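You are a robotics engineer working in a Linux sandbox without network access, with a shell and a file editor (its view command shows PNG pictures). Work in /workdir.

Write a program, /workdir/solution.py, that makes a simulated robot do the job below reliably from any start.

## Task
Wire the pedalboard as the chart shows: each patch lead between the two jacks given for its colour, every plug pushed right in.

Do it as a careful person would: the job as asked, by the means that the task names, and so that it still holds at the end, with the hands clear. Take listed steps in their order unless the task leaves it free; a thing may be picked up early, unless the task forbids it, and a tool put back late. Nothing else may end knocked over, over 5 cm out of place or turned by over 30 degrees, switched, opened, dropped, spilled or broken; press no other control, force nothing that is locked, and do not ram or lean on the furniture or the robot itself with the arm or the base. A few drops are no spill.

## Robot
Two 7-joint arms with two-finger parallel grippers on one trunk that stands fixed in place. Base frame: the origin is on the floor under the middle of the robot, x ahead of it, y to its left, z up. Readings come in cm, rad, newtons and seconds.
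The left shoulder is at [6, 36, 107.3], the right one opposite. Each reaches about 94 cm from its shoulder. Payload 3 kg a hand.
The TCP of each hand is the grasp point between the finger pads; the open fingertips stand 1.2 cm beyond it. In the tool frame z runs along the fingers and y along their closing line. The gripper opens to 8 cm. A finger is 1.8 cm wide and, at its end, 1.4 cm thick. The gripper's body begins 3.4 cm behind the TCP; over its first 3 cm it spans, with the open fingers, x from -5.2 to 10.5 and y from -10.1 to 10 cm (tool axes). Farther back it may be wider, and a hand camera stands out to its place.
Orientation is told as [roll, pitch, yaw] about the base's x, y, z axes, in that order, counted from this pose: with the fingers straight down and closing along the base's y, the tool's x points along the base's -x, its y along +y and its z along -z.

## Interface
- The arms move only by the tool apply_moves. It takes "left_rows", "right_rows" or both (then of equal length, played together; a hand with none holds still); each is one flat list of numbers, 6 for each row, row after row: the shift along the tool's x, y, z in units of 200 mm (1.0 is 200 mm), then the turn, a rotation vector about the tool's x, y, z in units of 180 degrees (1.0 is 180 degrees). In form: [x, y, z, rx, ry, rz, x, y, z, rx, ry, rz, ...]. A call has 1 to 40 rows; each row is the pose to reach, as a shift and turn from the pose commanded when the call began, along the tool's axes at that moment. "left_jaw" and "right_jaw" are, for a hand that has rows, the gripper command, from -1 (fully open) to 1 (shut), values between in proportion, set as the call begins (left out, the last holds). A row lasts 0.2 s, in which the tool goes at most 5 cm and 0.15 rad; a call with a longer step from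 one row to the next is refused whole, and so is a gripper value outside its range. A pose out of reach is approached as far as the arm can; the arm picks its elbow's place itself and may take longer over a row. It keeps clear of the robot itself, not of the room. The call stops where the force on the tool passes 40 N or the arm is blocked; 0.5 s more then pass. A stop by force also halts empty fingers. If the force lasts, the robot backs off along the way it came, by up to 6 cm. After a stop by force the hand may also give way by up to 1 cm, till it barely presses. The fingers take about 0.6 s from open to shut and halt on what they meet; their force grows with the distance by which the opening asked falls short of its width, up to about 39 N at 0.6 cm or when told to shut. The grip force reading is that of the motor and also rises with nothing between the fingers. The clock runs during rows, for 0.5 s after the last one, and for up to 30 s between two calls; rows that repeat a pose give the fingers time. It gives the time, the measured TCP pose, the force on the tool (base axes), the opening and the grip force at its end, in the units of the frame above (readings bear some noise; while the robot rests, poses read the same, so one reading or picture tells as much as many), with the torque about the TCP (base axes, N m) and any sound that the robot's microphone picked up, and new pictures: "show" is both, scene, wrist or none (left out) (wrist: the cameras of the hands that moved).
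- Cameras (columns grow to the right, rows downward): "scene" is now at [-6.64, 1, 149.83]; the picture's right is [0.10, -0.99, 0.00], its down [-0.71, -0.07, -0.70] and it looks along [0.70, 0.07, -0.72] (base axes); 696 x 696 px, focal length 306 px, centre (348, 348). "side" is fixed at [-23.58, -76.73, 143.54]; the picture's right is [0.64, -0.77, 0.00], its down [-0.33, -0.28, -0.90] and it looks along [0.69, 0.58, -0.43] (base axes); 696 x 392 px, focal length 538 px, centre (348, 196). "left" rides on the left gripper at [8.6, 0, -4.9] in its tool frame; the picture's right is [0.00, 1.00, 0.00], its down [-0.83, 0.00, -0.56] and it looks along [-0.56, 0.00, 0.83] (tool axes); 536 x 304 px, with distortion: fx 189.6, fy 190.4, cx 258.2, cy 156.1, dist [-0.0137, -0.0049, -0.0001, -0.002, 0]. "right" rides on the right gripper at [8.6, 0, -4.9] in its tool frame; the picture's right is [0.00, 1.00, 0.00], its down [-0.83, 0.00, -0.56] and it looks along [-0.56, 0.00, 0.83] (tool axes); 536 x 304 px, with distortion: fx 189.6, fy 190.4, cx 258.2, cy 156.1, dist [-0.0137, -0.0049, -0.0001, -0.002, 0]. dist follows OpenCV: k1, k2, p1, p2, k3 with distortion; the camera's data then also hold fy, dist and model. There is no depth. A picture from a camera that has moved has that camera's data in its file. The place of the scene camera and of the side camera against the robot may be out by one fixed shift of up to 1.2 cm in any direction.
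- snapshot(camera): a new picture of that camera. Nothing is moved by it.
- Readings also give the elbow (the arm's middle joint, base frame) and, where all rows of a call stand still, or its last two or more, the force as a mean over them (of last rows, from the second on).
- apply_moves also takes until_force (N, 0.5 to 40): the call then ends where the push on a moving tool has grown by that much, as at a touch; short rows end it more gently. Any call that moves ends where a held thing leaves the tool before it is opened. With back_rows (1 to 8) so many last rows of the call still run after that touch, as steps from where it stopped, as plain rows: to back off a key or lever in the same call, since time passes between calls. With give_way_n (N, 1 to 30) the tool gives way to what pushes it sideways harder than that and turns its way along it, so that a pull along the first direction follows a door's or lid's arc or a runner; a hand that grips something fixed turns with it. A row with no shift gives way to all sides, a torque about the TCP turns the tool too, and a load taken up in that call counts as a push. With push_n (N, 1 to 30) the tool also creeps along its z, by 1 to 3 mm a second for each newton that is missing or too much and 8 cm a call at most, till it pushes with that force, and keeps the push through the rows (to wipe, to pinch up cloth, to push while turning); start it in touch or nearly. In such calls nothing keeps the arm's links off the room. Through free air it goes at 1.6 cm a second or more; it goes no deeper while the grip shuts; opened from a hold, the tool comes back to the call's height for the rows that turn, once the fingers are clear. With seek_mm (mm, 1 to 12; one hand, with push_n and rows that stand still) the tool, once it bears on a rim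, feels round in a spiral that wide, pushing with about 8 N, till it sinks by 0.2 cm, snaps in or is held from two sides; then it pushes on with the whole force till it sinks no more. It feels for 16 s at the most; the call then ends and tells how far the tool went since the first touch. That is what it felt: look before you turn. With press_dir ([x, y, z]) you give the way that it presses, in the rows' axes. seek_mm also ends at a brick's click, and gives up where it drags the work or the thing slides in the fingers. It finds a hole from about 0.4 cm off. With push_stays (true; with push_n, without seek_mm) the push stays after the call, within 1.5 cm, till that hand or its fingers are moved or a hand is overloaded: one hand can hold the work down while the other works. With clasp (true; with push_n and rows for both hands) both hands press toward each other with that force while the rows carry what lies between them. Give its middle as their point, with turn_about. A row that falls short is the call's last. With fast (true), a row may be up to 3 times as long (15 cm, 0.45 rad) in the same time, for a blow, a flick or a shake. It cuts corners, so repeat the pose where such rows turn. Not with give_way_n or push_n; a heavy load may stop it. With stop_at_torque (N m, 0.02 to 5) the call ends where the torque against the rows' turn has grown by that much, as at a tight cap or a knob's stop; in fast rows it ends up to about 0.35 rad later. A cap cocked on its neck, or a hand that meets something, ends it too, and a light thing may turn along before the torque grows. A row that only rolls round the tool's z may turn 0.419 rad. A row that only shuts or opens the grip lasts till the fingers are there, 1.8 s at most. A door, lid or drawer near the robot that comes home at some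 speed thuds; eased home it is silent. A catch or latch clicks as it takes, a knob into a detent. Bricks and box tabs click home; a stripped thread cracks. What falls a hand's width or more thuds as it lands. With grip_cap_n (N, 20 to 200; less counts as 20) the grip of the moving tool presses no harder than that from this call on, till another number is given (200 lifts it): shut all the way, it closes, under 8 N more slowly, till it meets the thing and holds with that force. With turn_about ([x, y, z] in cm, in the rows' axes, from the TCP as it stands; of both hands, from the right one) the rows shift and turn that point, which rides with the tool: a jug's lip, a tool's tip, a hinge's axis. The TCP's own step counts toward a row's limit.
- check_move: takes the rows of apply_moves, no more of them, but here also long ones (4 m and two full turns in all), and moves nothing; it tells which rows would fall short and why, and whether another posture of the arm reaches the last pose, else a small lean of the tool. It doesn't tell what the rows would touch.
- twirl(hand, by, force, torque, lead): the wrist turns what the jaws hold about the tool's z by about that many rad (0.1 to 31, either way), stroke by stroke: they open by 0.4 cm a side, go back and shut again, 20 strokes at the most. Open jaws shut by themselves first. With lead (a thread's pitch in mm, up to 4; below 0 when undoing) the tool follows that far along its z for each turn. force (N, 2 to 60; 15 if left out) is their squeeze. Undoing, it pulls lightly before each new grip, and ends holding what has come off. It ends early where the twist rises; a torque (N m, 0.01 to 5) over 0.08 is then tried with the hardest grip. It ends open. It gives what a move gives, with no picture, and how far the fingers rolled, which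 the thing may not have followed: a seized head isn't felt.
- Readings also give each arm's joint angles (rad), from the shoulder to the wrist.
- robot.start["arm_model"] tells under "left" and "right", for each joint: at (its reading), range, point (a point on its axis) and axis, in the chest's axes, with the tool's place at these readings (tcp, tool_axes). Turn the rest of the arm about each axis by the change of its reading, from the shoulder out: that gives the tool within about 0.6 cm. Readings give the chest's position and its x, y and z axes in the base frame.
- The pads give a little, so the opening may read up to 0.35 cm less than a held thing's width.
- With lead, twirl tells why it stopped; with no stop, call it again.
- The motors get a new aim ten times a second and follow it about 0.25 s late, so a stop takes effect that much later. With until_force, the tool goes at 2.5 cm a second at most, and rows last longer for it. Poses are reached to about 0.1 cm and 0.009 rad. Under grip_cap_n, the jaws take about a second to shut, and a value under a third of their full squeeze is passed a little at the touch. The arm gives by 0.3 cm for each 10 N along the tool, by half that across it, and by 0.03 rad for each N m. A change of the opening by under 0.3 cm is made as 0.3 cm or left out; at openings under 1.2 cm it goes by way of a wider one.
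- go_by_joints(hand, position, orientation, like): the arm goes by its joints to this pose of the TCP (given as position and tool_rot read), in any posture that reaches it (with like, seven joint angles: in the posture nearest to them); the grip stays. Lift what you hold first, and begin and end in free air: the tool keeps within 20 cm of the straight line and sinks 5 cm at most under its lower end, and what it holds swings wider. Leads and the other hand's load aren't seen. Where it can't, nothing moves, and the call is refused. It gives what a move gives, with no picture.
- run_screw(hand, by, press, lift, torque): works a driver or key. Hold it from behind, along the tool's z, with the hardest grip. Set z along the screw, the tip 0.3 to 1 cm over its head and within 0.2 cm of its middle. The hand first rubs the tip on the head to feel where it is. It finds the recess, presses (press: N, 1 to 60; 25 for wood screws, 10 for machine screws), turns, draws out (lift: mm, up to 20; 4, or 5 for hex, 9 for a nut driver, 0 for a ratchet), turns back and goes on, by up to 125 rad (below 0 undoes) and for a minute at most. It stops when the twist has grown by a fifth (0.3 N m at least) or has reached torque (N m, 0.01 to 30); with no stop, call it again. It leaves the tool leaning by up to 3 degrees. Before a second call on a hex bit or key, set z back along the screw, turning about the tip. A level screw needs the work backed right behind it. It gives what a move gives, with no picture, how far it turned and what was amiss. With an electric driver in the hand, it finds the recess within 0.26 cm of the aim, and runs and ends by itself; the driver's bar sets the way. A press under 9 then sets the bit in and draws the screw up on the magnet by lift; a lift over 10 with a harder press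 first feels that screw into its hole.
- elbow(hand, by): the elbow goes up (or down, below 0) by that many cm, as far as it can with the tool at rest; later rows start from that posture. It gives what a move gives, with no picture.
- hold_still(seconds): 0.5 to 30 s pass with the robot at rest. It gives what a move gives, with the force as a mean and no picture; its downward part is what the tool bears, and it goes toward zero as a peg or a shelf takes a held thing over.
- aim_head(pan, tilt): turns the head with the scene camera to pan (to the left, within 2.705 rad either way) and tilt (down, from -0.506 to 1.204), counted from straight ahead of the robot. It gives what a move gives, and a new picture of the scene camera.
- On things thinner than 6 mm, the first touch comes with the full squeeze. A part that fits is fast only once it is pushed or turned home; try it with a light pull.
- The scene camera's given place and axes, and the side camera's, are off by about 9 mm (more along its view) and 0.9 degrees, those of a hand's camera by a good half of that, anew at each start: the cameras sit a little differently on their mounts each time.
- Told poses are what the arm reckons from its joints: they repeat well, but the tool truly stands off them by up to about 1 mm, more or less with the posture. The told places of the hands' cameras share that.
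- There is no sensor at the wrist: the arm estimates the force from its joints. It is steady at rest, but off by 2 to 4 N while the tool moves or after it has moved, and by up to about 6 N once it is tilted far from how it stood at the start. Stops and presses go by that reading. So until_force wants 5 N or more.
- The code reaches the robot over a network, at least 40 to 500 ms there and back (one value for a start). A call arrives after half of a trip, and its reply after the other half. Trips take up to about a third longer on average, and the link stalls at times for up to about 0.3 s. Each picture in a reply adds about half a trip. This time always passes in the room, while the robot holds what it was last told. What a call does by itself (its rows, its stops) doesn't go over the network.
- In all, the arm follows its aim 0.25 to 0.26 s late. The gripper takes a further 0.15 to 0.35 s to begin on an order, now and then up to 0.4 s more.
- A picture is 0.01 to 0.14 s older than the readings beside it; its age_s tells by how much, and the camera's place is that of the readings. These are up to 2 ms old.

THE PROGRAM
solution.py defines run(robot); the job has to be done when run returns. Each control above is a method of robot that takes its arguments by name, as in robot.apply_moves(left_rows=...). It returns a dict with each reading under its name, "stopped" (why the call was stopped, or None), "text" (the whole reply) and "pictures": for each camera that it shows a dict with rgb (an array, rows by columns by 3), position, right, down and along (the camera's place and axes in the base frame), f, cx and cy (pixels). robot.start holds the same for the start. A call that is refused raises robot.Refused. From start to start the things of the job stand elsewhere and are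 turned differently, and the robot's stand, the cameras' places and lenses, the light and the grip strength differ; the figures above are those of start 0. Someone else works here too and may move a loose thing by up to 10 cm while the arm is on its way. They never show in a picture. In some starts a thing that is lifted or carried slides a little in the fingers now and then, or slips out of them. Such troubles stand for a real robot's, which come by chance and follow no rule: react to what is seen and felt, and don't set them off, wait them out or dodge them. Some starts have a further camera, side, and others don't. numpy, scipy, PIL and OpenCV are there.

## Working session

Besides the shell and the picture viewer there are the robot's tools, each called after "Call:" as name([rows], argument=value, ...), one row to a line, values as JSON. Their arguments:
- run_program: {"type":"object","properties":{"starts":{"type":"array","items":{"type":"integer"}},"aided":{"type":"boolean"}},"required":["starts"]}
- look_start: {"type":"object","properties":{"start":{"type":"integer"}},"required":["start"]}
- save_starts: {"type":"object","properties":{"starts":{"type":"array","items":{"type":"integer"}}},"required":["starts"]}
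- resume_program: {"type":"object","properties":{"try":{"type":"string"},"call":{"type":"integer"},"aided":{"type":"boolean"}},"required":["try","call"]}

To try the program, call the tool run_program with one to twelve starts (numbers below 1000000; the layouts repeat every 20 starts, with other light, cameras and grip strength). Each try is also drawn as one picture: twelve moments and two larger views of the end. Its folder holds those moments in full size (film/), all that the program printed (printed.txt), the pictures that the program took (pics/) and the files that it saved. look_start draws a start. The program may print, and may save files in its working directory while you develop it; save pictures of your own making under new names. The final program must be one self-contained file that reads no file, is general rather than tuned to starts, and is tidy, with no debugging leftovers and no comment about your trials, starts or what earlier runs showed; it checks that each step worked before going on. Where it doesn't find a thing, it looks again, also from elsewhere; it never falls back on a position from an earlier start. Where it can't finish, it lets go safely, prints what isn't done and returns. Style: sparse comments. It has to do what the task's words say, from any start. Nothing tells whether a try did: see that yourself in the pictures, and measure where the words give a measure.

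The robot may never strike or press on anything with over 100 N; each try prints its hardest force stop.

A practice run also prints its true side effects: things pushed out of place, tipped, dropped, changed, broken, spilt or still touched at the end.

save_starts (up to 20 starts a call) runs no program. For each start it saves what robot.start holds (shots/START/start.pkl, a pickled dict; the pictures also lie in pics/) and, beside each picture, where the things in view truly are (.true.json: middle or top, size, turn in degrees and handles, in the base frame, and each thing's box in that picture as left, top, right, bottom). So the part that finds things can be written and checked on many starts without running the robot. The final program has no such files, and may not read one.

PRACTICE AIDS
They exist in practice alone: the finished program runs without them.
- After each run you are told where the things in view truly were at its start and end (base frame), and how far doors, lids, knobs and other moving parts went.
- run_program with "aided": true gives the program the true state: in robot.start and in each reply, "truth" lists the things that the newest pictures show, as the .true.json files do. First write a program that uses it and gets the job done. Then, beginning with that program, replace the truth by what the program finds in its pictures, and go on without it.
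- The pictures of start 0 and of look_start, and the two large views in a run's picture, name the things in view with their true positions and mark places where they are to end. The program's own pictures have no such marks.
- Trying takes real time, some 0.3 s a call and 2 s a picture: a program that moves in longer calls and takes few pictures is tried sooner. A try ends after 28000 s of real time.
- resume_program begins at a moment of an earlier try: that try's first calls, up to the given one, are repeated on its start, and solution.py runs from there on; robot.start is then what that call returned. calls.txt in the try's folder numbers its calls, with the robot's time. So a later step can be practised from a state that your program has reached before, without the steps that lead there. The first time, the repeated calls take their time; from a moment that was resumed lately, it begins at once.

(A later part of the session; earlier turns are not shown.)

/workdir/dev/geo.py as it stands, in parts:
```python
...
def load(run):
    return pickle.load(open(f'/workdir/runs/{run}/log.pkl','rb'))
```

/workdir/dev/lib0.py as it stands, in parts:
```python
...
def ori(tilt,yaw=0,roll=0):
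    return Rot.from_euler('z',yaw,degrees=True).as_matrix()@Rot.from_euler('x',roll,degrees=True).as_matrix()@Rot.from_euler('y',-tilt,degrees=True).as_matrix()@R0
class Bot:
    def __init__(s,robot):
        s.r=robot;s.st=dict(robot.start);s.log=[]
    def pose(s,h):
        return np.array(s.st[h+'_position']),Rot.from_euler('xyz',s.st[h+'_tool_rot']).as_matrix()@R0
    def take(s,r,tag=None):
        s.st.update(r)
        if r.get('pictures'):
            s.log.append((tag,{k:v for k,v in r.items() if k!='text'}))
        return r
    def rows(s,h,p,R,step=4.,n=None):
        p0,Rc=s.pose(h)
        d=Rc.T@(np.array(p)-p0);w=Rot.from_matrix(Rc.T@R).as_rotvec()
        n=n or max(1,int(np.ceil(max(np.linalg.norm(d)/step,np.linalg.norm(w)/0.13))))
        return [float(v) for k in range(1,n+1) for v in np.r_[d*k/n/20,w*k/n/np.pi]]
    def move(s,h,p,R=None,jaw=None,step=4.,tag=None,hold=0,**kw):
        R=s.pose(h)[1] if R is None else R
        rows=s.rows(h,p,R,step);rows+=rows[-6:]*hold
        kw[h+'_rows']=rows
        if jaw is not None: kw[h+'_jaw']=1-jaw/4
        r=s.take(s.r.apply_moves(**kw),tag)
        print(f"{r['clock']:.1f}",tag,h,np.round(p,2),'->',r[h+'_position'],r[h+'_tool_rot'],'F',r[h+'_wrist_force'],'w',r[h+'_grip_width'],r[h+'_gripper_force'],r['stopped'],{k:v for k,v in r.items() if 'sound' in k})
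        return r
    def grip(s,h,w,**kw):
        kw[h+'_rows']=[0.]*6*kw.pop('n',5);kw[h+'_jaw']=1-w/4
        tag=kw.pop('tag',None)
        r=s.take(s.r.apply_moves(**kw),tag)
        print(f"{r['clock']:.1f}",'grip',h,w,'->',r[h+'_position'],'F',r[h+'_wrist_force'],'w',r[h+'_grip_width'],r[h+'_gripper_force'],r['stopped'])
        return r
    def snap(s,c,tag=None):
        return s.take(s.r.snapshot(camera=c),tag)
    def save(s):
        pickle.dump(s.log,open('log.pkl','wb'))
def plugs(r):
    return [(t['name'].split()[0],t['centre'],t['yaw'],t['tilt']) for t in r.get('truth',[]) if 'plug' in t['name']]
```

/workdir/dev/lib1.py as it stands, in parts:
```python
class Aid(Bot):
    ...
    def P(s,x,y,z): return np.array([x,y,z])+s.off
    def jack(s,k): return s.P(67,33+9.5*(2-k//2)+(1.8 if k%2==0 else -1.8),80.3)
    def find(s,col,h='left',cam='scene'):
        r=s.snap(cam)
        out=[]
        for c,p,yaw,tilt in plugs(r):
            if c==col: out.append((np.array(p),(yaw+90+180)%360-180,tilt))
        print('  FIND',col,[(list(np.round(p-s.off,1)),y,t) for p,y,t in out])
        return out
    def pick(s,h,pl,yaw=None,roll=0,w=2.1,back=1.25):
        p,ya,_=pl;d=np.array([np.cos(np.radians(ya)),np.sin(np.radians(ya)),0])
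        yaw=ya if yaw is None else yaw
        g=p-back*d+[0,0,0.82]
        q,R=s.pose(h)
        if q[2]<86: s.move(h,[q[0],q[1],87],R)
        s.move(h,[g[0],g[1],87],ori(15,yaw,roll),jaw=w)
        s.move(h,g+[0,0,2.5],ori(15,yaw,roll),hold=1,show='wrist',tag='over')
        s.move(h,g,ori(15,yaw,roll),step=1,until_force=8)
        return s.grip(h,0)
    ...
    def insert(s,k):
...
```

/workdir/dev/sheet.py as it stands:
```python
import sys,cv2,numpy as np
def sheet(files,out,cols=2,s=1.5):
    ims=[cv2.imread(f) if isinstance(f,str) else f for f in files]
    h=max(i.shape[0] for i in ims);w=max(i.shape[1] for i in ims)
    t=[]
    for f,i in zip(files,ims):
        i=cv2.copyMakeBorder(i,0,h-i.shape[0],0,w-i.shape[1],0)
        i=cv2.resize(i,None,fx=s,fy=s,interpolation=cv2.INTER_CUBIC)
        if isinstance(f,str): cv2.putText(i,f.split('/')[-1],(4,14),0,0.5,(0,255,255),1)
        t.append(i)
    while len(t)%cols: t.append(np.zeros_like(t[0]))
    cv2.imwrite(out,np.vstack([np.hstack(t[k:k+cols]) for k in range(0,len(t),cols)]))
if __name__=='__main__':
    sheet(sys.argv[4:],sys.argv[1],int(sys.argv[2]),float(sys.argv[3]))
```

Call:
run_program(starts=[3,13,1], aided=true)

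```text
start 3: the program ran to its end; ended at 34 s after 26 calls; force stops 0; side effects: none; picture: runs/007_start3/film.png
truly, at the start (base frame, cm): red patch lead middle [61.7, -12.5, 76.2]; red jack plug middle [73.7, -10.8, 76.6], turned -90.0 degrees; red jack plug middle [73.7, -14.2, 76.6], turned -90.0 degrees; yellow patch lead middle [61.7, 1.9, 76.2]; yellow jack plug middle [73.7, 3.6, 76.6], turned -90.0 degrees; yellow jack plug middle [73.7, 0.2, 76.6], turned -90.0 degrees; blue patch lead middle [61.7, -26.9, 76.2]; blue jack plug middle [73.7, -25.2, 76.6], turned -90.0 degrees; blue jack plug middle [73.7, -28.6, 76.6], turned -90.0 degrees; green patch lead middle [61.7, -5.3, 76.2]; green jack plug middle [73.7, -3.6, 76.6], turned -90.0 degrees; green jack plug middle [73.7, -7.0, 76.6], turned -90.0 degrees; white patch lead middle [61.7, -19.7, 76.2]; white jack plug middle [73.7, -18.0, 76.6], turned -90.0 degrees; white jack plug middle [73.7, -21.4, 76.6], turned -90.0 degrees; pedalboard middle [72.8, 33.0, 80.1], turned -90.0 degrees
truly, at the end (base frame, cm): red patch lead middle [61.7, -12.5, 76.2]; red jack plug middle [73.7, -10.8, 76.6], turned -90.0 degrees; red jack plug middle [73.7, -14.2, 76.6], turned -90.0 degrees; yellow patch lead middle [58.9, 34.5, 78.0]; yellow jack plug middle [63.2, 15.3, 76.7], turned 27.0 degrees; yellow jack plug middle [65.9, 50.2, 80.3], turned -90.0 degrees; blue patch lead middle [61.7, -26.9, 76.2]; blue jack plug middle [73.7, -25.2, 76.6], turned -90.0 degrees; blue jack plug middle [73.7, -28.7, 76.6], turned -90.0 degrees; green patch lead middle [61.7, -5.3, 76.2]; green jack plug middle [73.7, -3.6, 76.6], turned -90.0 degrees; green jack plug middle [73.7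, -7.0, 76.6], turned -90.0 degrees; white patch lead middle [61.7, -19.7, 76.2]; white jack plug middle [73.7, -18.0, 76.6], turned -90.0 degrees; white jack plug middle [73.7, -21.4, 76.6], turned -90.0 degrees; pedalboard middle [73.0, 33.0, 80.1], turned -90.0 degrees
ol got {}
12.0 grip left 0 -> [72.48, 0.2, 77.51] F [0.4, -0.1, 2.1] w 1.27 42.2 None
13.5 None left [70.  0. 84.] -> [70.04, 0.04, 83.93] [-0.007, -0.258, 0.005] F [0.6, -0.8, -0.2] w 1.27 42.3 None {}
15.2 None left [60.  8. 85.] -> [59.94, 7.95, 84.98] [0.002, -0.265, 0.004] F [2.0, -1.0, 0.4] w 1.27 42.1 None {}
16.8 None left [60. 20. 85.] -> [60.1, 19.95, 85.09] [0.0, -0.265, 0.004] F [1.0, -1.7, -0.2] w 1.27 41.7 None {}
  FIND yellow [([np.float64(69.8), np.float64(4.2), np.float64(76.6)], 156.0, 90), ([np.float64(61.4), np.float64(20.0), np.float64(84.2)], 0.0, 90)]
18.6 None left [60. 30. 85.] -> [60.01, 29.89, 84.98] [-0.004, -0.258, -0.003] F [1.8, -7.1, -2.0] w 1.27 42.0 None {}
  FIND yellow [([np.float64(68.9), np.float64(7.1), np.float64(75.8)], -176.0, 93), ([np.float64(61.2), np.float64(29.9), np.float64(84.0)], 0.0, 90)]
20.4 None left [60. 40. 85.] -> [60.06, 40.12, 85.09] [0.007, -0.258, -0.007] F [0.4, -2.2, 0.3] w 1.27 42.5 None {}
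  FIND yellow [([np.float64(63.3), np.float64(6.9), np.float64(75.7)], -158.0, 84), ([np.float64(61.4), np.float64(40.1), np.float64(84.2)], 0.0, 90)]
22.1 None left [60. 50. 85.] -> [59.99, 50.01, 84.98] [0.005, -0.267, 0.0] F [0.3, -1.9, 0.9] w 1.27 42.0 None {}
  FIND yellow [([np.float64(63.2), np.float64(15.3), np.float64(76.6)], 122.0, 90), ([np.float64(61.3), np.float64(50.0), np.float64(84.1)], 0.0, 90)]
23.3 None left [61.   50.2  85.14] -> [60.97, 50.15, 85.13] [-0.005, -0.259, 0.003] F [-0.3, -0.9, 0.3] w 1.27 42.0 None {}
24.7 None left [61.6  50.2  81.14] -> [61.61, 50.22, 81.13] [-0.005, -0.267, 0.002] F [0.3, 0.4, 1.2] w 1.27 42.0 None {}
25.8 pre left [61.8  50.2  81.14] -> [61.81, 50.2, 81.16] [0.004, -0.258, 0.0] F [0.2, 0.5, -0.1] w 1.27 42.1 None {}
28.7 None left [66.3  50.2  81.14] -> [64.66, 50.29, 81.14] [0.004, -0.254, 0.0] F [2.2, 0.1, -0.1] w 1.27 41.8 stopped in row 11 (left hand): the force on the tool changed by as much as was asked; the commanded pose now lies on the row's line, as far along as the tool got {}
None
30.8 grip left 2.1 -> [64.48, 50.23, 81.2] F [1.5, 0.1, -0.5] w 2.05 0.0 None
31.8 post left [63.98 50.23 88.2 ] -> [63.96, 50.27, 88.13] [0.002, -0.264, 0.002] F [1.4, 0.5, -1.2] w 2.05 0.1 None {}
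33.8 None left [ 55.  33. 100.] -> [54.97, 33.09, 100.01] [0.002, -0.265, -0.006] F [1.8, 1.1, 0.5] w 2.05 0.1 None {}
  FIND yellow [([np.float64(63.2), np.float64(15.3), np.float64(76.7)], 117.0, 93), ([np.float64(65.9), np.float64(50.2), np.float64(80.3)], 0.0, 91)]

start 13: the program ran to its end; ended at 44 s after 31 calls; force stops 0; side effects: none; picture: runs/007_start13/film.png
truly, at the start (base frame, cm): red patch lead middle [61.7, -17.5, 76.2]; red jack plug middle [73.7, -15.8, 76.6], turned -90.0 degrees; red jack plug middle [73.7, -19.2, 76.6], turned -90.0 degrees; yellow patch lead middle [61.7, -3.1, 76.2]; yellow jack plug middle [73.7, -1.4, 76.6], turned -90.0 degrees; yellow jack plug middle [73.7, -4.8, 76.6], turned -90.0 degrees; blue patch lead middle [61.7, -31.9, 76.2]; blue jack plug middle [73.7, -30.2, 76.6], turned -90.0 degrees; blue jack plug middle [73.7, -33.6, 76.6], turned -90.0 degrees; green patch lead middle [61.7, -10.3, 76.2]; green jack plug middle [73.7, -8.6, 76.6], turned -90.0 degrees; green jack plug middle [73.7, -12.0, 76.6], turned -90.0 degrees; white patch lead middle [61.7, -24.7, 76.2]; white jack plug middle [73.7, -23.0, 76.6], turned -90.0 degrees; white jack plug middle [73.7, -26.4, 76.6], turned -90.0 degrees; pedalboard middle [72.8, 28.0, 80.1], turned -90.0 degrees
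truly, at the end (base frame, cm): red patch lead middle [61.7, -17.5, 76.2]; red jack plug middle [73.7, -15.8, 76.6], turned -90.0 degrees; red jack plug middle [73.7, -19.2, 76.6], turned -90.0 degrees; yellow patch lead middle [54.1, 44.0, 76.5]; yellow jack plug middle [53.2, 30.8, 75.7], turned 176.0 degrees; yellow jack plug middle [66.7, 45.3, 80.3], turned -91.0 degrees; blue patch lead middle [61.7, -31.9, 76.2]; blue jack plug middle [73.7, -30.2, 76.6], turned -90.0 degrees; blue jack plug middle [73.7, -33.7, 76.6], turned -90.0 degrees; green patch lead middle [61.7, -10.3, 76.2]; green jack plug middle [73.7, -8.6, 76.6], turned -90.0 degrees; green jack plug middle [73.7, -12.0, 76.6], turned -90.0 degrees; white patch lead middle [61.7, -24.7, 76.2]; white jack plug middle [73.7, -23.0, 76.6], turned -90.0 degrees; white jack plug middle [73.7, -26.4, 76.6], turned -90.0 degrees; wiring board middle [66.6, 28.0, 75.4], turned -90.0 degrees
t64(20.1), np.float64(104.0)], 0.0, 90)]
19.7 None left [ 62.  25. 114.] -> [62.08, 25.02, 114.05] [0.0, -0.266, 0.004] F [-0.2, -1.0, -1.1] w 1.27 35.9 None {}
  FIND yellow [([np.float64(57.0), np.float64(40.9), np.float64(79.0)], 148.0, 23), ([np.float64(63.4), np.float64(30.0), np.float64(113.1)], 0.0, 90)]
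22.4 None left [ 65.  27. 112.] -> [64.98, 26.98, 111.95] [0.0, -0.264, -0.005] F [0.0, 1.0, -1.4] w 1.27 36.0 None {}
  FIND yellow [([np.float64(56.8), np.float64(35.3), np.float64(79.0)], 155.0, 24), ([np.float64(66.3), np.float64(32.0), np.float64(111.1)], 0.0, 90)]
24.4 None left [ 63.  27. 106.] -> [62.91, 26.96, 106.01] [0.0, -0.255, -0.005] F [0.6, -0.1, 0.3] w 1.27 35.9 None {}
  FIND yellow [([np.float64(55.8), np.float64(34.5), np.float64(78.1)], 158.0, 51), ([np.float64(64.2), np.float64(32.0), np.float64(105.1)], 0.0, 89)]
26.6 None left [57. 28. 96.] -> [57.07, 28.01, 95.97] [0.0, -0.262, 0.002] F [0.2, 1.1, 0.1] w 1.27 36.1 None {}
  FIND yellow [([np.float64(54.6), np.float64(34.9), np.float64(76.6)], 90.0, 82), ([np.float64(58.4), np.float64(33.0), np.float64(95.1)], 0.0, 90)]
29.1 None left [58. 37. 88.] -> [58.02, 36.99, 88.04] [0.0, -0.262, 0.002] F [0.9, -0.5, -0.4] w 1.27 35.8 None {}
  FIND yellow [([np.float64(54.8), np.float64(35.3), np.float64(76.6)], -59.0, 90), ([np.float64(59.3), np.float64(42.0), np.float64(87.1)], 0.0, 90)]
30.9 None left [61.   45.2  85.14] -> [60.93, 45.22, 85.21] [-0.002, -0.262, 0.002] F [-0.1, 1.0, -1.2] w 1.27 36.0 None {}
32.4 None left [61.6  45.2  81.14] -> [61.63, 45.21, 81.03] [0.0, -0.26, 0.002] F [0.0, -0.1, 0.5] w 1.27 36.6 None {}
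33.6 pre left [61.8  45.2  81.14] -> [61.82, 45.22, 81.19] [0.0, -0.26, 0.002] F [-0.9, -0.1, -0.9] w 1.27 35.8 None {}
37.0 None left [66.3  45.2  81.14] -> [65.48, 45.3, 81.14] [0.002, -0.26, -0.005] F [9.3, 3.7, -3.5] w 1.27 36.3 stopped in row 12 (left hand): the force on the tool changed by as much as was asked; the commanded pose now lies on the row's line, as far along as the tool got {}
None
39.4 grip left 2.1 -> [65.48, 45.3, 81.14] F [1.7, 1.1, -1.1] w 2.08 0.0 None
40.5 post left [64.98 45.3  88.14] -> [64.66, 45.2, 88.13] [0.002, -0.267, -0.005] F [1.7, 1.4, -0.7] w 2.08 0.1 None {}
42.6 None left [ 55.  28. 100.] -> [55.07, 27.99, 99.99] [0.003, -0.265, -0.003] F [3.0, 1.7, -1.7] w 2.08 0.1 None {}
  FIND yellow [([np.float64(53.2), np.float64(35.8), np.float64(75.7)], -94.0, 90), ([np.float64(66.7), np.float64(50.3), np.float64(80.3)], -1.0, 90)]

start 1: the program ran to its end; ended at 54 s after 34 calls; force stops 0; side effects: none; picture: runs/007_start1/film.png
truly, at the start (base frame, cm): red patch lead middle [61.7, -22.5, 76.2]; red jack plug middle [73.7, -20.8, 76.6], turned -90.0 degrees; red jack plug middle [73.7, -24.2, 76.6], turned -90.0 degrees; yellow patch lead middle [61.7, -8.1, 76.2]; yellow jack plug middle [73.7, -6.4, 76.6], turned -90.0 degrees; yellow jack plug middle [73.7, -9.8, 76.6], turned -90.0 degrees; blue patch lead middle [61.7, -36.9, 76.2]; blue jack plug middle [73.7, -35.2, 76.6], turned -90.0 degrees; blue jack plug middle [73.7, -38.6, 76.6], turned -90.0 degrees; green patch lead middle [61.7, -15.3, 76.2]; green jack plug middle [73.7, -13.6, 76.6], turned -90.0 degrees; green jack plug middle [73.7, -17.0, 76.6], turned -90.0 degrees; white patch lead middle [61.7, -29.7, 76.2]; white jack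 plug middle [73.7, -28.0, 76.6], turned -90.0 degrees; white jack plug middle [73.7, -31.4, 76.6], turned -90.0 degrees; pedalboard middle [72.8, 23.0, 80.1], turned -90.0 degrees
truly, at the end (base frame, cm): red patch lead middle [61.7, -22.5, 76.2]; red jack plug middle [73.7, -20.8, 76.6], turned -90.0 degrees; red jack plug middle [73.7, -24.2, 76.6], turned -90.0 degrees; yellow patch lead middle [57.8, 2.6, 75.8]; yellow jack plug middle [72.5, -3.0, 75.7], turned 83.0 degrees; yellow jack plug middle [60.2, 18.2, 77.2], turned 166.0 degrees; blue patch lead middle [61.7, -36.9, 76.2]; blue jack plug middle [73.7, -35.2, 76.6], turned -90.0 degrees; blue jack plug middle [73.7, -38.7, 76.6], turned -90.0 degrees; green patch lead middle [61.7, -15.3, 76.2]; green jack plug middle [73.7, -13.6, 76.6], turned -90.0 degrees; green jack plug middle [73.7, -17.0, 76.6], turned -90.0 degrees; white patch lead middle [61.7, -29.7, 76.2]; white jack plug middle [73.7, -28.0, 76.6], turned -90.0 degrees; white jack plug middle [73.7, -31.4, 76.6], turned -90.0 degrees; pedalboard middle [72.8, 23.0, 80.1], turned -90.0 degrees
7.52] F [-1.5, -1.2, -0.7] w 2.57 0.0 None
22.6 None left [61. 16. 87.] -> [60.98, 15.93, 86.98] [0.002, -0.258, -0.005] F [-0.9, 2.0, -0.2] w 2.57 0.0 None {}
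24.1 None left [ 55.  23. 100.] -> [54.97, 23.03, 99.95] [-0.002, -0.265, 0.004] F [-0.7, 0.8, -1.4] w 2.57 0.0 None {}
  FIND yellow [([np.float64(72.5), np.float64(7.0), np.float64(75.7)], 173.0, 90), ([np.float64(60.2), np.float64(28.2), np.float64(77.2)], -104.0, 105)]
28.5 None left [73.74 -3.15 87.  ] -> [67.93, 4.55, 90.97] [-0.009, -0.267, 2.096] F [-1.5, 0.7, 0.5] w 3.47 0.1 None {}
29.4 over left [73.74 -3.15 79.02] -> [67.97, 4.78, 90.95] [-0.005, -0.265, 2.101] F [-2.3, 0.1, 1.6] w 3.47 0.0 None {}
30.3 None left [73.74 -3.15 76.52] -> [67.98, 4.8, 90.95] [-0.005, -0.265, 2.101] F [-2.2, 0.0, 1.7] w 3.47 0.1 None {}
32.5 grip left 0 -> [67.98, 4.8, 90.95] F [-2.2, 0.1, 1.6] w 0.0 29.9 None
33.6 None left [67.98  4.8  97.95] -> [68.01, 4.81, 98.0] [-0.005, -0.265, 2.101] F [-1.8, 1.3, -0.9] w 0.0 29.7 None {}
37.6 None left [60.  5. 88.] -> [59.97, 4.91, 88.03] [-0.002, -0.261, -0.003] F [-1.1, 0.8, -0.2] w 0.0 29.9 None {}
  FIND yellow [([np.float64(72.5), np.float64(7.0), np.float64(75.7)], 173.0, 90), ([np.float64(60.2), np.float64(28.2), np.float64(77.2)], -104.0, 105)]
39.7 None left [60. 20. 88.] -> [59.98, 20.08, 87.99] [-0.003, -0.26, 0.0] F [-1.1, 0.0, 0.4] w 0.0 30.3 None {}
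  FIND yellow [([np.float64(72.5), np.float64(7.0), np.float64(75.7)], 173.0, 90), ([np.float64(60.2), np.float64(28.2), np.float64(77.2)], -104.0, 105)]
42.1 None left [61.   40.2  85.14] -> [60.9, 40.19, 85.15] [-0.003, -0.258, -0.002] F [-2.5, -0.2, -0.8] w 0.0 30.2 None {}
43.5 None left [61.6  40.2  81.14] -> [61.6, 40.24, 81.17] [0.002, -0.267, 0.006] F [-2.3, 0.4, -0.5] w 0.0 29.8 None {}
44.6 pre left [61.8  40.2  81.14] -> [61.89, 40.21, 81.1] [0.003, -0.262, -0.002] F [-2.0, -0.4, -1.3] w 0.0 30.2 None {}
47.7 None left [66.3  40.2  81.14] -> [65.8, 40.2, 81.11] [0.002, -0.255, -0.002] F [-13.0, -2.3, 1.2] w 0.0 31.2 None {}
None
50.2 grip left 2.1 -> [65.8, 40.21, 81.1] F [-0.7, -1.1, -0.6] w 2.11 0.2 None
51.3 post left [65.3  40.21 88.1 ] -> [65.67, 40.17, 88.21] [0.002, -0.262, -0.002] F [-0.1, -0.3, -1.1] w 2.11 0.0 None {}
53.2 None left [ 55.  23. 100.] -> [55.09, 23.02, 99.95] [-0.002, -0.262, 0.002] F [1.2, 2.3, -0.5] w 2.11 0.1 None {}
  FIND yellow [([np.float64(72.5), np.float64(7.0), np.float64(75.7)], 173.0, 90), ([np.float64(60.2), np.float64(28.2), np.float64(77.2)], -104.0, 105)]
```

```bash
cd /workdir; python3 - <<'EOF'
import sys;sys.path.insert(0,'dev')
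from geo import *
from sheet import sheet
s=[]
for n in (3,13,1):
    L=load(f'007_start{n}')
    a=[r['pictures']['side']['rgb'][100:340,130:520,::-1] for t,r in L if 'side' in r['pictures']]
    s+=[a[0],a[1],a[-1]]
sheet(s,'v/b.png',3,1.4)
EOF
```

```text
(no output)
```

View /workdir/v/b.png

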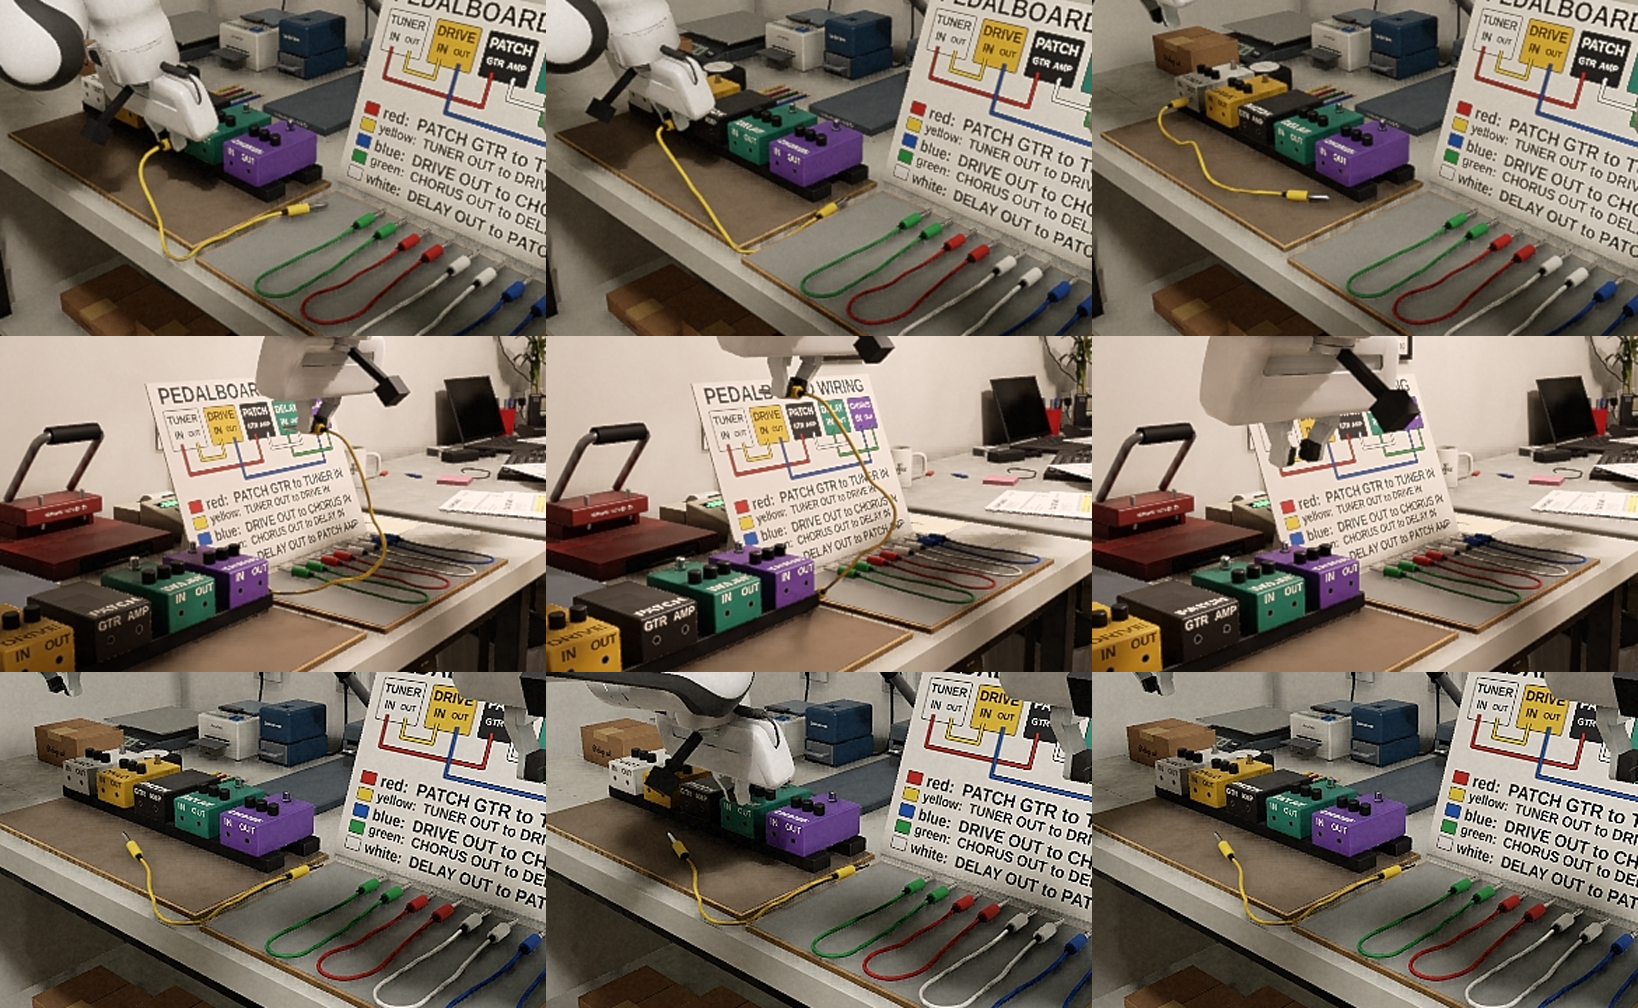

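```bash
cd /workdir; python3 - <<'EOF'
import re
s=open('dev/lib0.py').read()
s=s.replace("class Bot:","LOG=open('log.txt','w')\ndef log(*a): print(*a,file=LOG,flush=True)\nclass Bot:")
s=s.replace("        print(f\"{r['clock']","        log(f\"{r['clock']")
s=s.replace("    def grip(s,h,w,**kw):","""    def path(s,h,pts,R,speed=3.,**kw):
        p0,Rc=s.pose(h);P=np.array([p0]+[np.array(p,float) for p in pts])
        d=np.r_[0,np.cumsum(np.linalg.norm(np.diff(P,axis=0),axis=1))]
        n=int(np.ceil(d[-1]/speed*1.5))+1;t=np.arange(1,n+1)/n;t=t*t*(3-2*t)
        w=Rot.from_matrix(Rc.T@R).as_rotvec();rows=[]
        for u in t:
            q=np.array([np.interp(u*d[-1],d,P[:,i]) for i in range(3)])
            rows+=[float(v) for v in np.r_[Rc.T@(q-p0)/20,w*u/np.pi]]
        rows+=rows[-6:]*kw.pop('hold',0)
        r=s.take(s.r.apply_moves(**{h+'_rows':rows},**kw))
        log(f"{r['clock']:.1f}",'path',r[h+'_position'],r['stopped'],r[h+'_grip_width'])
        return r
    def grip(s,h,w,**kw):""")
open('dev/lib0.py','w').write(s)
s=open('dev/lib1.py').read()
a=s.index("        out=[]");b=s.index("    def pick")
s=s[:a]+'''        out=[]
        cs=[np.array(t['corners']) for t in r['truth'] if t['name']==col+' patch lead']
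        for c,p,yaw,tilt in plugs(r):
            if c==col:
                p=np.array(p);hd=np.nan
                if cs:
                    k=np.abs(np.linalg.norm(cs[0]-p,axis=1)-3.15);d=p-cs[0][k.argmin()]
                    if k.min()<0.4: hd=round(float(np.degrees(np.arctan2(d[1],d[0]))))
                out.append((p,hd,tilt))
        print('FIND',s.st['left_position'],col,[(np.round(p-s.off,1).tolist(),y,t) for p,y,t in out])
        return out
'''+s[b:]
open('dev/lib1.py','w').write(s)
EOF
cat > dev/e6.py <<'EOF'
def run(robot):
    b=Aid(robot);P=b.P;h='left';R=ori(15)
    try:
        b.move('right',[45,-55,105],ori(0))
        b.move(h,P(60,10,100),R)
        b.pick(h,(P(73.7,0.2,76.6),0,90),roll=4)
        b.path(h,[P(70,0,90),P(68,2,119)],R,speed=4,hold=3);b.find('yellow',cam='side')
        for yb,yj,x0,x1,x2 in ((38,50.2,70,60,55),(33,53.8,71,59,52),(20,31.2,71,63,60),(22,40.7,71,59,52)):
            b.path(h,[P(66,yb,119)],R,speed=4,hold=5);b.find('yellow',cam='side')
            b.path(h,[P(x0,yb,117),P(x0,yb,113)],R);b.find('yellow',cam='side')
            b.path(h,[P(x1,yb,106),P(x2,yb+2,97)],R);b.find('yellow',cam='side')
            b.path(h,[P(58,yj,87),P(61.5,yj,81.5)],R,show='wrist');b.find('yellow',cam='side')
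            b.path(h,[P(62,yj,90),P(66,yb,119)],R,speed=4)
    finally:
        b.save()
EOF
cat dev/lib0.py dev/lib1.py dev/e6.py > solution.py
```

```text
(no output)
```

Call:
run_program(starts=[3], aided=true)

```text
start 3: the program ran to its end; ended at 84 s after 44 calls; force stops 0; side effects: rig yellow lead b is still touched; picture: runs/008_start3/film.png
truly, at the start (base frame, cm): red patch lead middle [61.7, -12.5, 76.2]; red jack plug middle [73.7, -10.8, 76.6], turned -90.0 degrees; red jack plug middle [73.7, -14.2, 76.6], turned -90.0 degrees; yellow patch lead middle [61.7, 1.9, 76.2]; yellow jack plug middle [73.7, 3.6, 76.6], turned -90.0 degrees; yellow jack plug middle [73.7, 0.2, 76.6], turned -90.0 degrees; blue patch lead middle [61.7, -26.9, 76.2]; blue jack plug middle [73.7, -25.2, 76.6], turned -90.0 degrees; blue jack plug middle [73.7, -28.6, 76.6], turned -90.0 degrees; green patch lead middle [61.7, -5.3, 76.2]; green jack plug middle [73.7, -3.6, 76.6], turned -90.0 degrees; green jack plug middle [73.7, -7.0, 76.6], turned -90.0 degrees; white patch lead middle [61.7, -19.7, 76.2]; white jack plug middle [73.7, -18.0, 76.6], turned -90.0 degrees; white jack plug middle [73.7, -21.4, 76.6], turned -90.0 degrees; pedalboard middle [72.8, 33.0, 80.1], turned -90.0 degrees
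truly, at the end (base frame, cm): red patch lead middle [61.7, -12.5, 76.2]; red jack plug middle [73.7, -10.8, 76.6], turned -90.0 degrees; red jack plug middle [73.7, -14.2, 76.6], turned -90.0 degrees; yellow patch lead middle [59.4, 20.5, 101.9]; yellow jack plug middle [58.7, 21.5, 81.0], turned 79.0 degrees; yellow jack plug middle [67.3, 21.7, 118.1], turned -90.0 degrees; blue patch lead middle [61.7, -26.9, 76.2]; blue jack plug middle [73.7, -25.2, 76.6], turned -90.0 degrees; blue jack plug middle [73.7, -28.7, 76.6], turned -90.0 degrees; green patch lead middle [61.7, -5.3, 76.2]; green jack plug middle [73.7, -3.6, 76.6], turned -90.0 degrees; green jack plug middle [73.7, -7.0, 76.6], turned -90.0 degrees; white patch lead middle [61.7, -19.7, 76.2]; white jack plug middle [73.7, -18.0, 76.6], turned -90.0 degrees; white jack plug middle [73.7, -21.4, 76.6], turned -90.0 degrees; tax form middle [58.5, -77.0, 75.6], its own corners [[42.1, -71.0, 73.5], [48.6, -91.6, 75.1], [75.1, -83.0, 75.8], [68.4, -62.4, 75.8]], 100% lying open
FIND [68.15, 2.17, 118.96] yellow [([55.1, 1.5, 82.3], 180, 7), ([69.5, 2.1, 118.1], -2, 90)]
FIND [65.94, 37.96, 118.81] yellow [([56.0, 38.1, 81.5], 180, 2), ([67.3, 37.9, 117.9], 0, 90)]
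FIND [70.04, 37.99, 112.99] yellow [([61.8, 38.3, 79.1], nan, 16), ([71.4, 37.9, 112.1], -2, 90)]
FIND [54.97, 40.08, 96.98] yellow [([59.1, 38.6, 76.6], -11, 82), ([56.3, 40.0, 96.1], nan, 90)]
FIND [61.56, 50.18, 81.55] yellow [([58.1, 37.8, 76.6], -51, 90), ([62.9, 50.1, 80.7], -2, 90)]
FIND [66.05, 33.04, 119.01] yellow [([59.8, 28.8, 81.4], nan, 9), ([67.4, 33.0, 118.1], 0, 90)]
FIND [70.98, 32.99, 112.96] yellow [([64.2, 29.3, 78.8], nan, 31), ([72.3, 33.0, 112.1], 2, 90)]
FIND [51.98, 34.98, 97.11] yellow [([61.9, 28.8, 76.6], -21, 83), ([53.3, 35.0, 96.2], nan, 90)]
FIND [61.57, 53.77, 81.42] yellow [([61.6, 29.8, 76.6], -49, 90), ([62.9, 53.7, 80.5], 0, 90)]
FIND [66.03, 20.08, 118.99] yellow [([57.9, 22.8, 81.5], 90, 5), ([67.4, 20.0, 118.1], 0, 90)]
FIND [71.07, 20.03, 113.04] yellow [([62.8, 23.9, 79.0], 72, 24), ([72.4, 20.0, 112.1], 0, 90)]
FIND [59.93, 21.96, 96.97] yellow [([60.1, 23.8, 76.6], 9, 82), ([61.3, 21.9, 96.1], 0, 90)]
FIND [61.52, 31.11, 81.48] yellow [([59.5, 22.8, 76.6], -41, 90), ([62.9, 31.0, 80.6], -2, 90)]
FIND [66.02, 21.99, 118.99] yellow [([56.9, 23.2, 81.3], 135, 2), ([67.3, 22.0, 118.1], 0, 92)]
FIND [70.97, 22.07, 112.99] yellow [([61.4, 22.4, 79.1], nan, 15), ([72.3, 22.1, 112.1], 2, 93)]
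FIND [52.05, 23.93, 97.02] yellow [([58.3, 22.8, 76.6], -7, 82), ([53.4, 23.9, 96.1], nan, 92)]
FIND [61.56, 40.69, 81.45] yellow [([57.7, 22.5, 76.6], -57, 90), ([62.9, 40.6, 80.6], 0, 93)]
```

```bash
cd /workdir; python3 - <<'EOF'
import sys;sys.path.insert(0,'dev')
from geo import *
from sheet import sheet
L=load(f'008_start3')
a=[r['pictures']['side']['rgb'][0:330,130:480,::-1] for t,r in L if 'side' in r['pictures']]
sheet([a[i] for i in (0,1,3,4,7,8,15,16)],'v/b.png',4,1.15)
EOF
```

```text
(no output)
```

View /workdir/v/b.png

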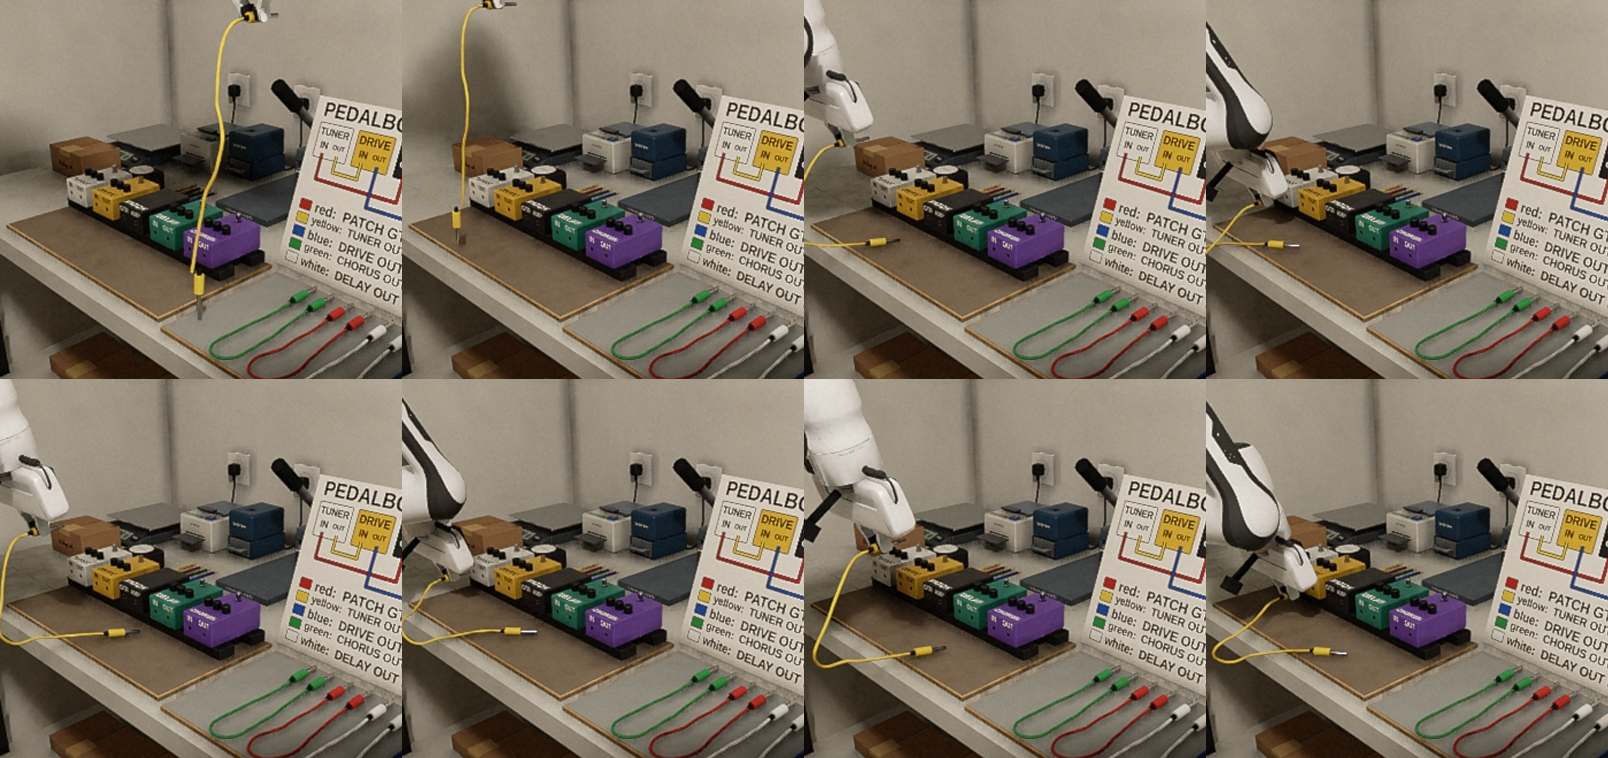

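```bash
cd /workdir; grep -n "" runs/007_start3/calls.txt | sed -n 18,24p; cat > dev/e7.py <<'EOF'
def run(robot):
    b=Bot(robot)
    try:
        p,R=b.pose('left');print(p,plugs(robot.start))
        t=time.time()
        for k in range(9):
            rows=[float(v) for j in (1,2,3,3) for v in np.r_[R.T@[(0.6 if k<4 else 0.4)*j/3,0,0]/20,0,0,0]]
            r=b.take(robot.apply_moves(left_rows=rows))
            print(k,r['left_position'],r['left_tool_rot'],r['left_wrist_force'],r['left_moment'],r['stopped'],r.get('heard'))
            if r['stopped'] or r['left_wrist_force'][0]<-24: break
        r=b.snap('left');print(plugs(r))
        print(time.time()-t)
    finally:
        b.save()
EOF
cat dev/lib0.py dev/e7.py > solution.py
```

```text
18:18 23.3 s apply_moves
19:19 24.7 s apply_moves
20:20 25.8 s apply_moves
21:21 28.7 s apply_moves
22:22 30.8 s apply_moves
23:23 31.8 s apply_moves
24:24 33.8 s apply_moves
```

Call:
resume_program(try="007_start3", call=21, aided=true)

```text
start 3: the program ran to its end; ended at 42 s after 10 calls; force stops 0; side effects: rig yellow lead b is still touched; picture: runs/009_start3/film.png
truly, at the start (base frame, cm): red patch lead middle [61.7, -12.5, 76.2]; red jack plug middle [73.7, -10.8, 76.6], turned -90.0 degrees; red jack plug middle [73.7, -14.2, 76.6], turned -90.0 degrees; yellow patch lead middle [61.7, 1.9, 76.2]; yellow jack plug middle [73.7, 3.6, 76.6], turned -90.0 degrees; yellow jack plug middle [73.7, 0.2, 76.6], turned -90.0 degrees; blue patch lead middle [61.7, -26.9, 76.2]; blue jack plug middle [73.7, -25.2, 76.6], turned -90.0 degrees; blue jack plug middle [73.7, -28.6, 76.6], turned -90.0 degrees; green patch lead middle [61.7, -5.3, 76.2]; green jack plug middle [73.7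, -3.6, 76.6], turned -90.0 degrees; green jack plug middle [73.7, -7.0, 76.6], turned -90.0 degrees; white patch lead middle [61.7, -19.7, 76.2]; white jack plug middle [73.7, -18.0, 76.6], turned -90.0 degrees; white jack plug middle [73.7, -21.4, 76.6], turned -90.0 degrees; pedalboard middle [72.8, 33.0, 80.1], turned -90.0 degrees
truly, at the end (base frame, cm): red patch lead middle [61.7, -12.5, 76.2]; red jack plug middle [73.7, -10.8, 76.6], turned -90.0 degrees; red jack plug middle [73.7, -14.2, 76.6], turned -90.0 degrees; yellow patch lead middle [61.4, 35.2, 78.2]; yellow jack plug middle [63.5, 15.4, 76.6], turned 27.0 degrees; yellow jack plug middle [69.5, 50.6, 80.3], turned -94.0 degrees; blue patch lead middle [61.7, -26.9, 76.2]; blue jack plug middle [73.7, -25.2, 76.6], turned -90.0 degrees; blue jack plug middle [73.7, -28.7, 76.6], turned -90.0 degrees; green patch lead middle [61.7, -5.3, 76.2]; green jack plug middle [73.7, -3.6, 76.6], turned -90.0 degrees; green jack plug middle [73.7, -7.0, 76.6], turned -90.0 degrees; white patch lead middle [61.7, -19.7, 76.2]; white jack plug middle [73.7, -18.0, 76.6], turned -90.0 degrees; white jack plug middle [73.7, -21.4, 76.6], turned -90.0 degrees; wiring board middle [66.8, 33.0, 75.4], turned -90.0 degrees
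[64.69 50.27 81.15] [('red', [73.7, -10.8, 76.6], -90.0, 90), ('red', [73.7, -14.2, 76.6], -90.0, 90), ('yellow', [63.2, 15.3, 76.7], 27.0, 93), ('yellow', [65.9, 50.2, 80.3], -90.0, 91), ('blue', [73.7, -25.2, 76.6], -90.0, 90), ('blue', [73.7, -28.7, 76.6], -90.0, 90), ('green', [73.7, -3.6, 76.6], -90.0, 90), ('green', [73.7, -7.0, 76.6], -90.0, 90), ('white', [73.7, -18.0, 76.6], -90.0, 90), ('white', [73.7, -21.4, 76.6], -90.0, 90)]
0 [64.69, 50.27, 81.16] [0.003, -0.253, 0.002] [-12.0, 1.0, 3.5] [-0.14, -0.03, 0.26] None None
1 [65.06, 50.35, 81.17] [0.001, -0.25, -0.002] [-21.4, 0.0, 5.4] [-0.15, 0.08, 0.28] None None
2 [65.87, 50.43, 81.17] [0.005, -0.254, -0.007] [-12.5, 3.4, 3.5] [-0.08, 0.02, 0.09] None None
3 [66.5, 50.52, 81.17] [0.005, -0.255, -0.012] [-11.7, 5.2, 3.3] [-0.08, 0.0, 0.0] None None
4 [66.55, 50.52, 81.17] [0.003, -0.253, -0.01] [-22.8, 4.1, 5.8] [-0.09, -0.08, 0.01] None None
5 [67.05, 50.57, 81.18] [0.005, -0.253, -0.016] [-21.4, 5.4, 5.1] [-0.02, -0.11, -0.16] None None
6 [67.68, 50.66, 81.16] [0.007, -0.255, -0.021] [-11.5, 7.5, 2.9] [-0.06, 0.05, -0.37] None None
7 [67.8, 50.67, 81.16] [0.006, -0.251, -0.017] [-19.2, 7.6, 2.6] [-0.1, 0.01, -0.31] None None
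8 [68.37, 50.7, 81.22] [0.007, -0.248, -0.022] [-15.1, 8.1, 2.4] [-0.07, 0.22, -0.48] None None
[('red', [73.7, -10.8, 76.6], -90.0, 90), ('red', [73.7, -14.2, 76.6], -90.0, 90), ('yellow', [63.5, 15.4, 76.6], 27.0, 90), ('yellow', [69.5, 50.6, 80.3], -94.0, 90), ('blue', [73.7, -25.2, 76.6], -90.0, 90), ('blue', [73.7, -28.7, 76.6], -90.0, 90), ('green', [73.7, -3.6, 76.6], -90.0, 90), ('green', [73.7, -7.0, 76.6], -90.0, 90), ('white', [73.7, -18.0, 76.6], -90.0, 90), ('white', [73.7, -21.4, 76.6], -90.0, 90)]
55.186195611953735
```

```bash
cd /workdir; cat > dev/e8.py <<'EOF'
def run(robot):
    b=Aid(robot);P=b.P;h='left';R=ori(15);t0=time.time()
    def prof(k):
        j=b.jack(k)+[0,0,0.84]
        b.path(h,[j+[-5.8,0,0]],R,speed=4,hold=1)
        b.move(h,j+[-5.2,0,0],R,hold=1,show='wrist',tag='pre')
        r=b.move(h,j+[-3.3,0,0],R,step=0.7,hold=1)
        out=[(r['left_position'],r['left_wrist_force'])];Rc=b.pose(h)[1]
        for i in range(8):
            rows=[float(v) for u in (0.5,1) for v in np.r_[Rc.T@[0.35*u,0,0]/20,0,0,0]]
            r=b.take(robot.apply_moves(left_rows=rows))
            out.append((r['left_position'],r['left_wrist_force'],r.get('heard')))
            if r['stopped'] or r['left_wrist_force'][0]<-19: break
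        r=b.snap('left')
        log('JACK',k,[ (np.round(np.array(p)-b.off,1).tolist(),y,t) for c,p,y,t in plugs(r) if c=='yellow'],[(t['centre'],t['yaw']) for t in r['truth'] if 'board' in t['name']])
        for o in out: log('   PROF',np.round(np.array(o[0])-j,2),*o[1:])
        q,_=b.pose(h)
        rows=[float(v) for u in range(1,7) for v in np.r_[Rc.T@[-0.75*u,0,0]/20,0,0,0]]
        b.take(robot.apply_moves(left_rows=rows))
    try:
        b.move('right',[45,-55,105],ori(0))
        b.move(h,P(60,10,100),R)
        b.pick(h,(P(73.7,0.2,76.6),0,90),roll=4)
        b.path(h,[P(70,0,86),P(60,4,88)],R,speed=4)
        prof(8);prof(7)
        b.path(h,[P(60,25,98),P(60,45,98)],R,speed=4)
        prof(1);prof(0)
        print(t0,time.time())
    finally:
        b.save()
EOF
cat dev/lib0.py dev/lib1.py dev/e8.py > solution.py
```

```text
(no output)
```

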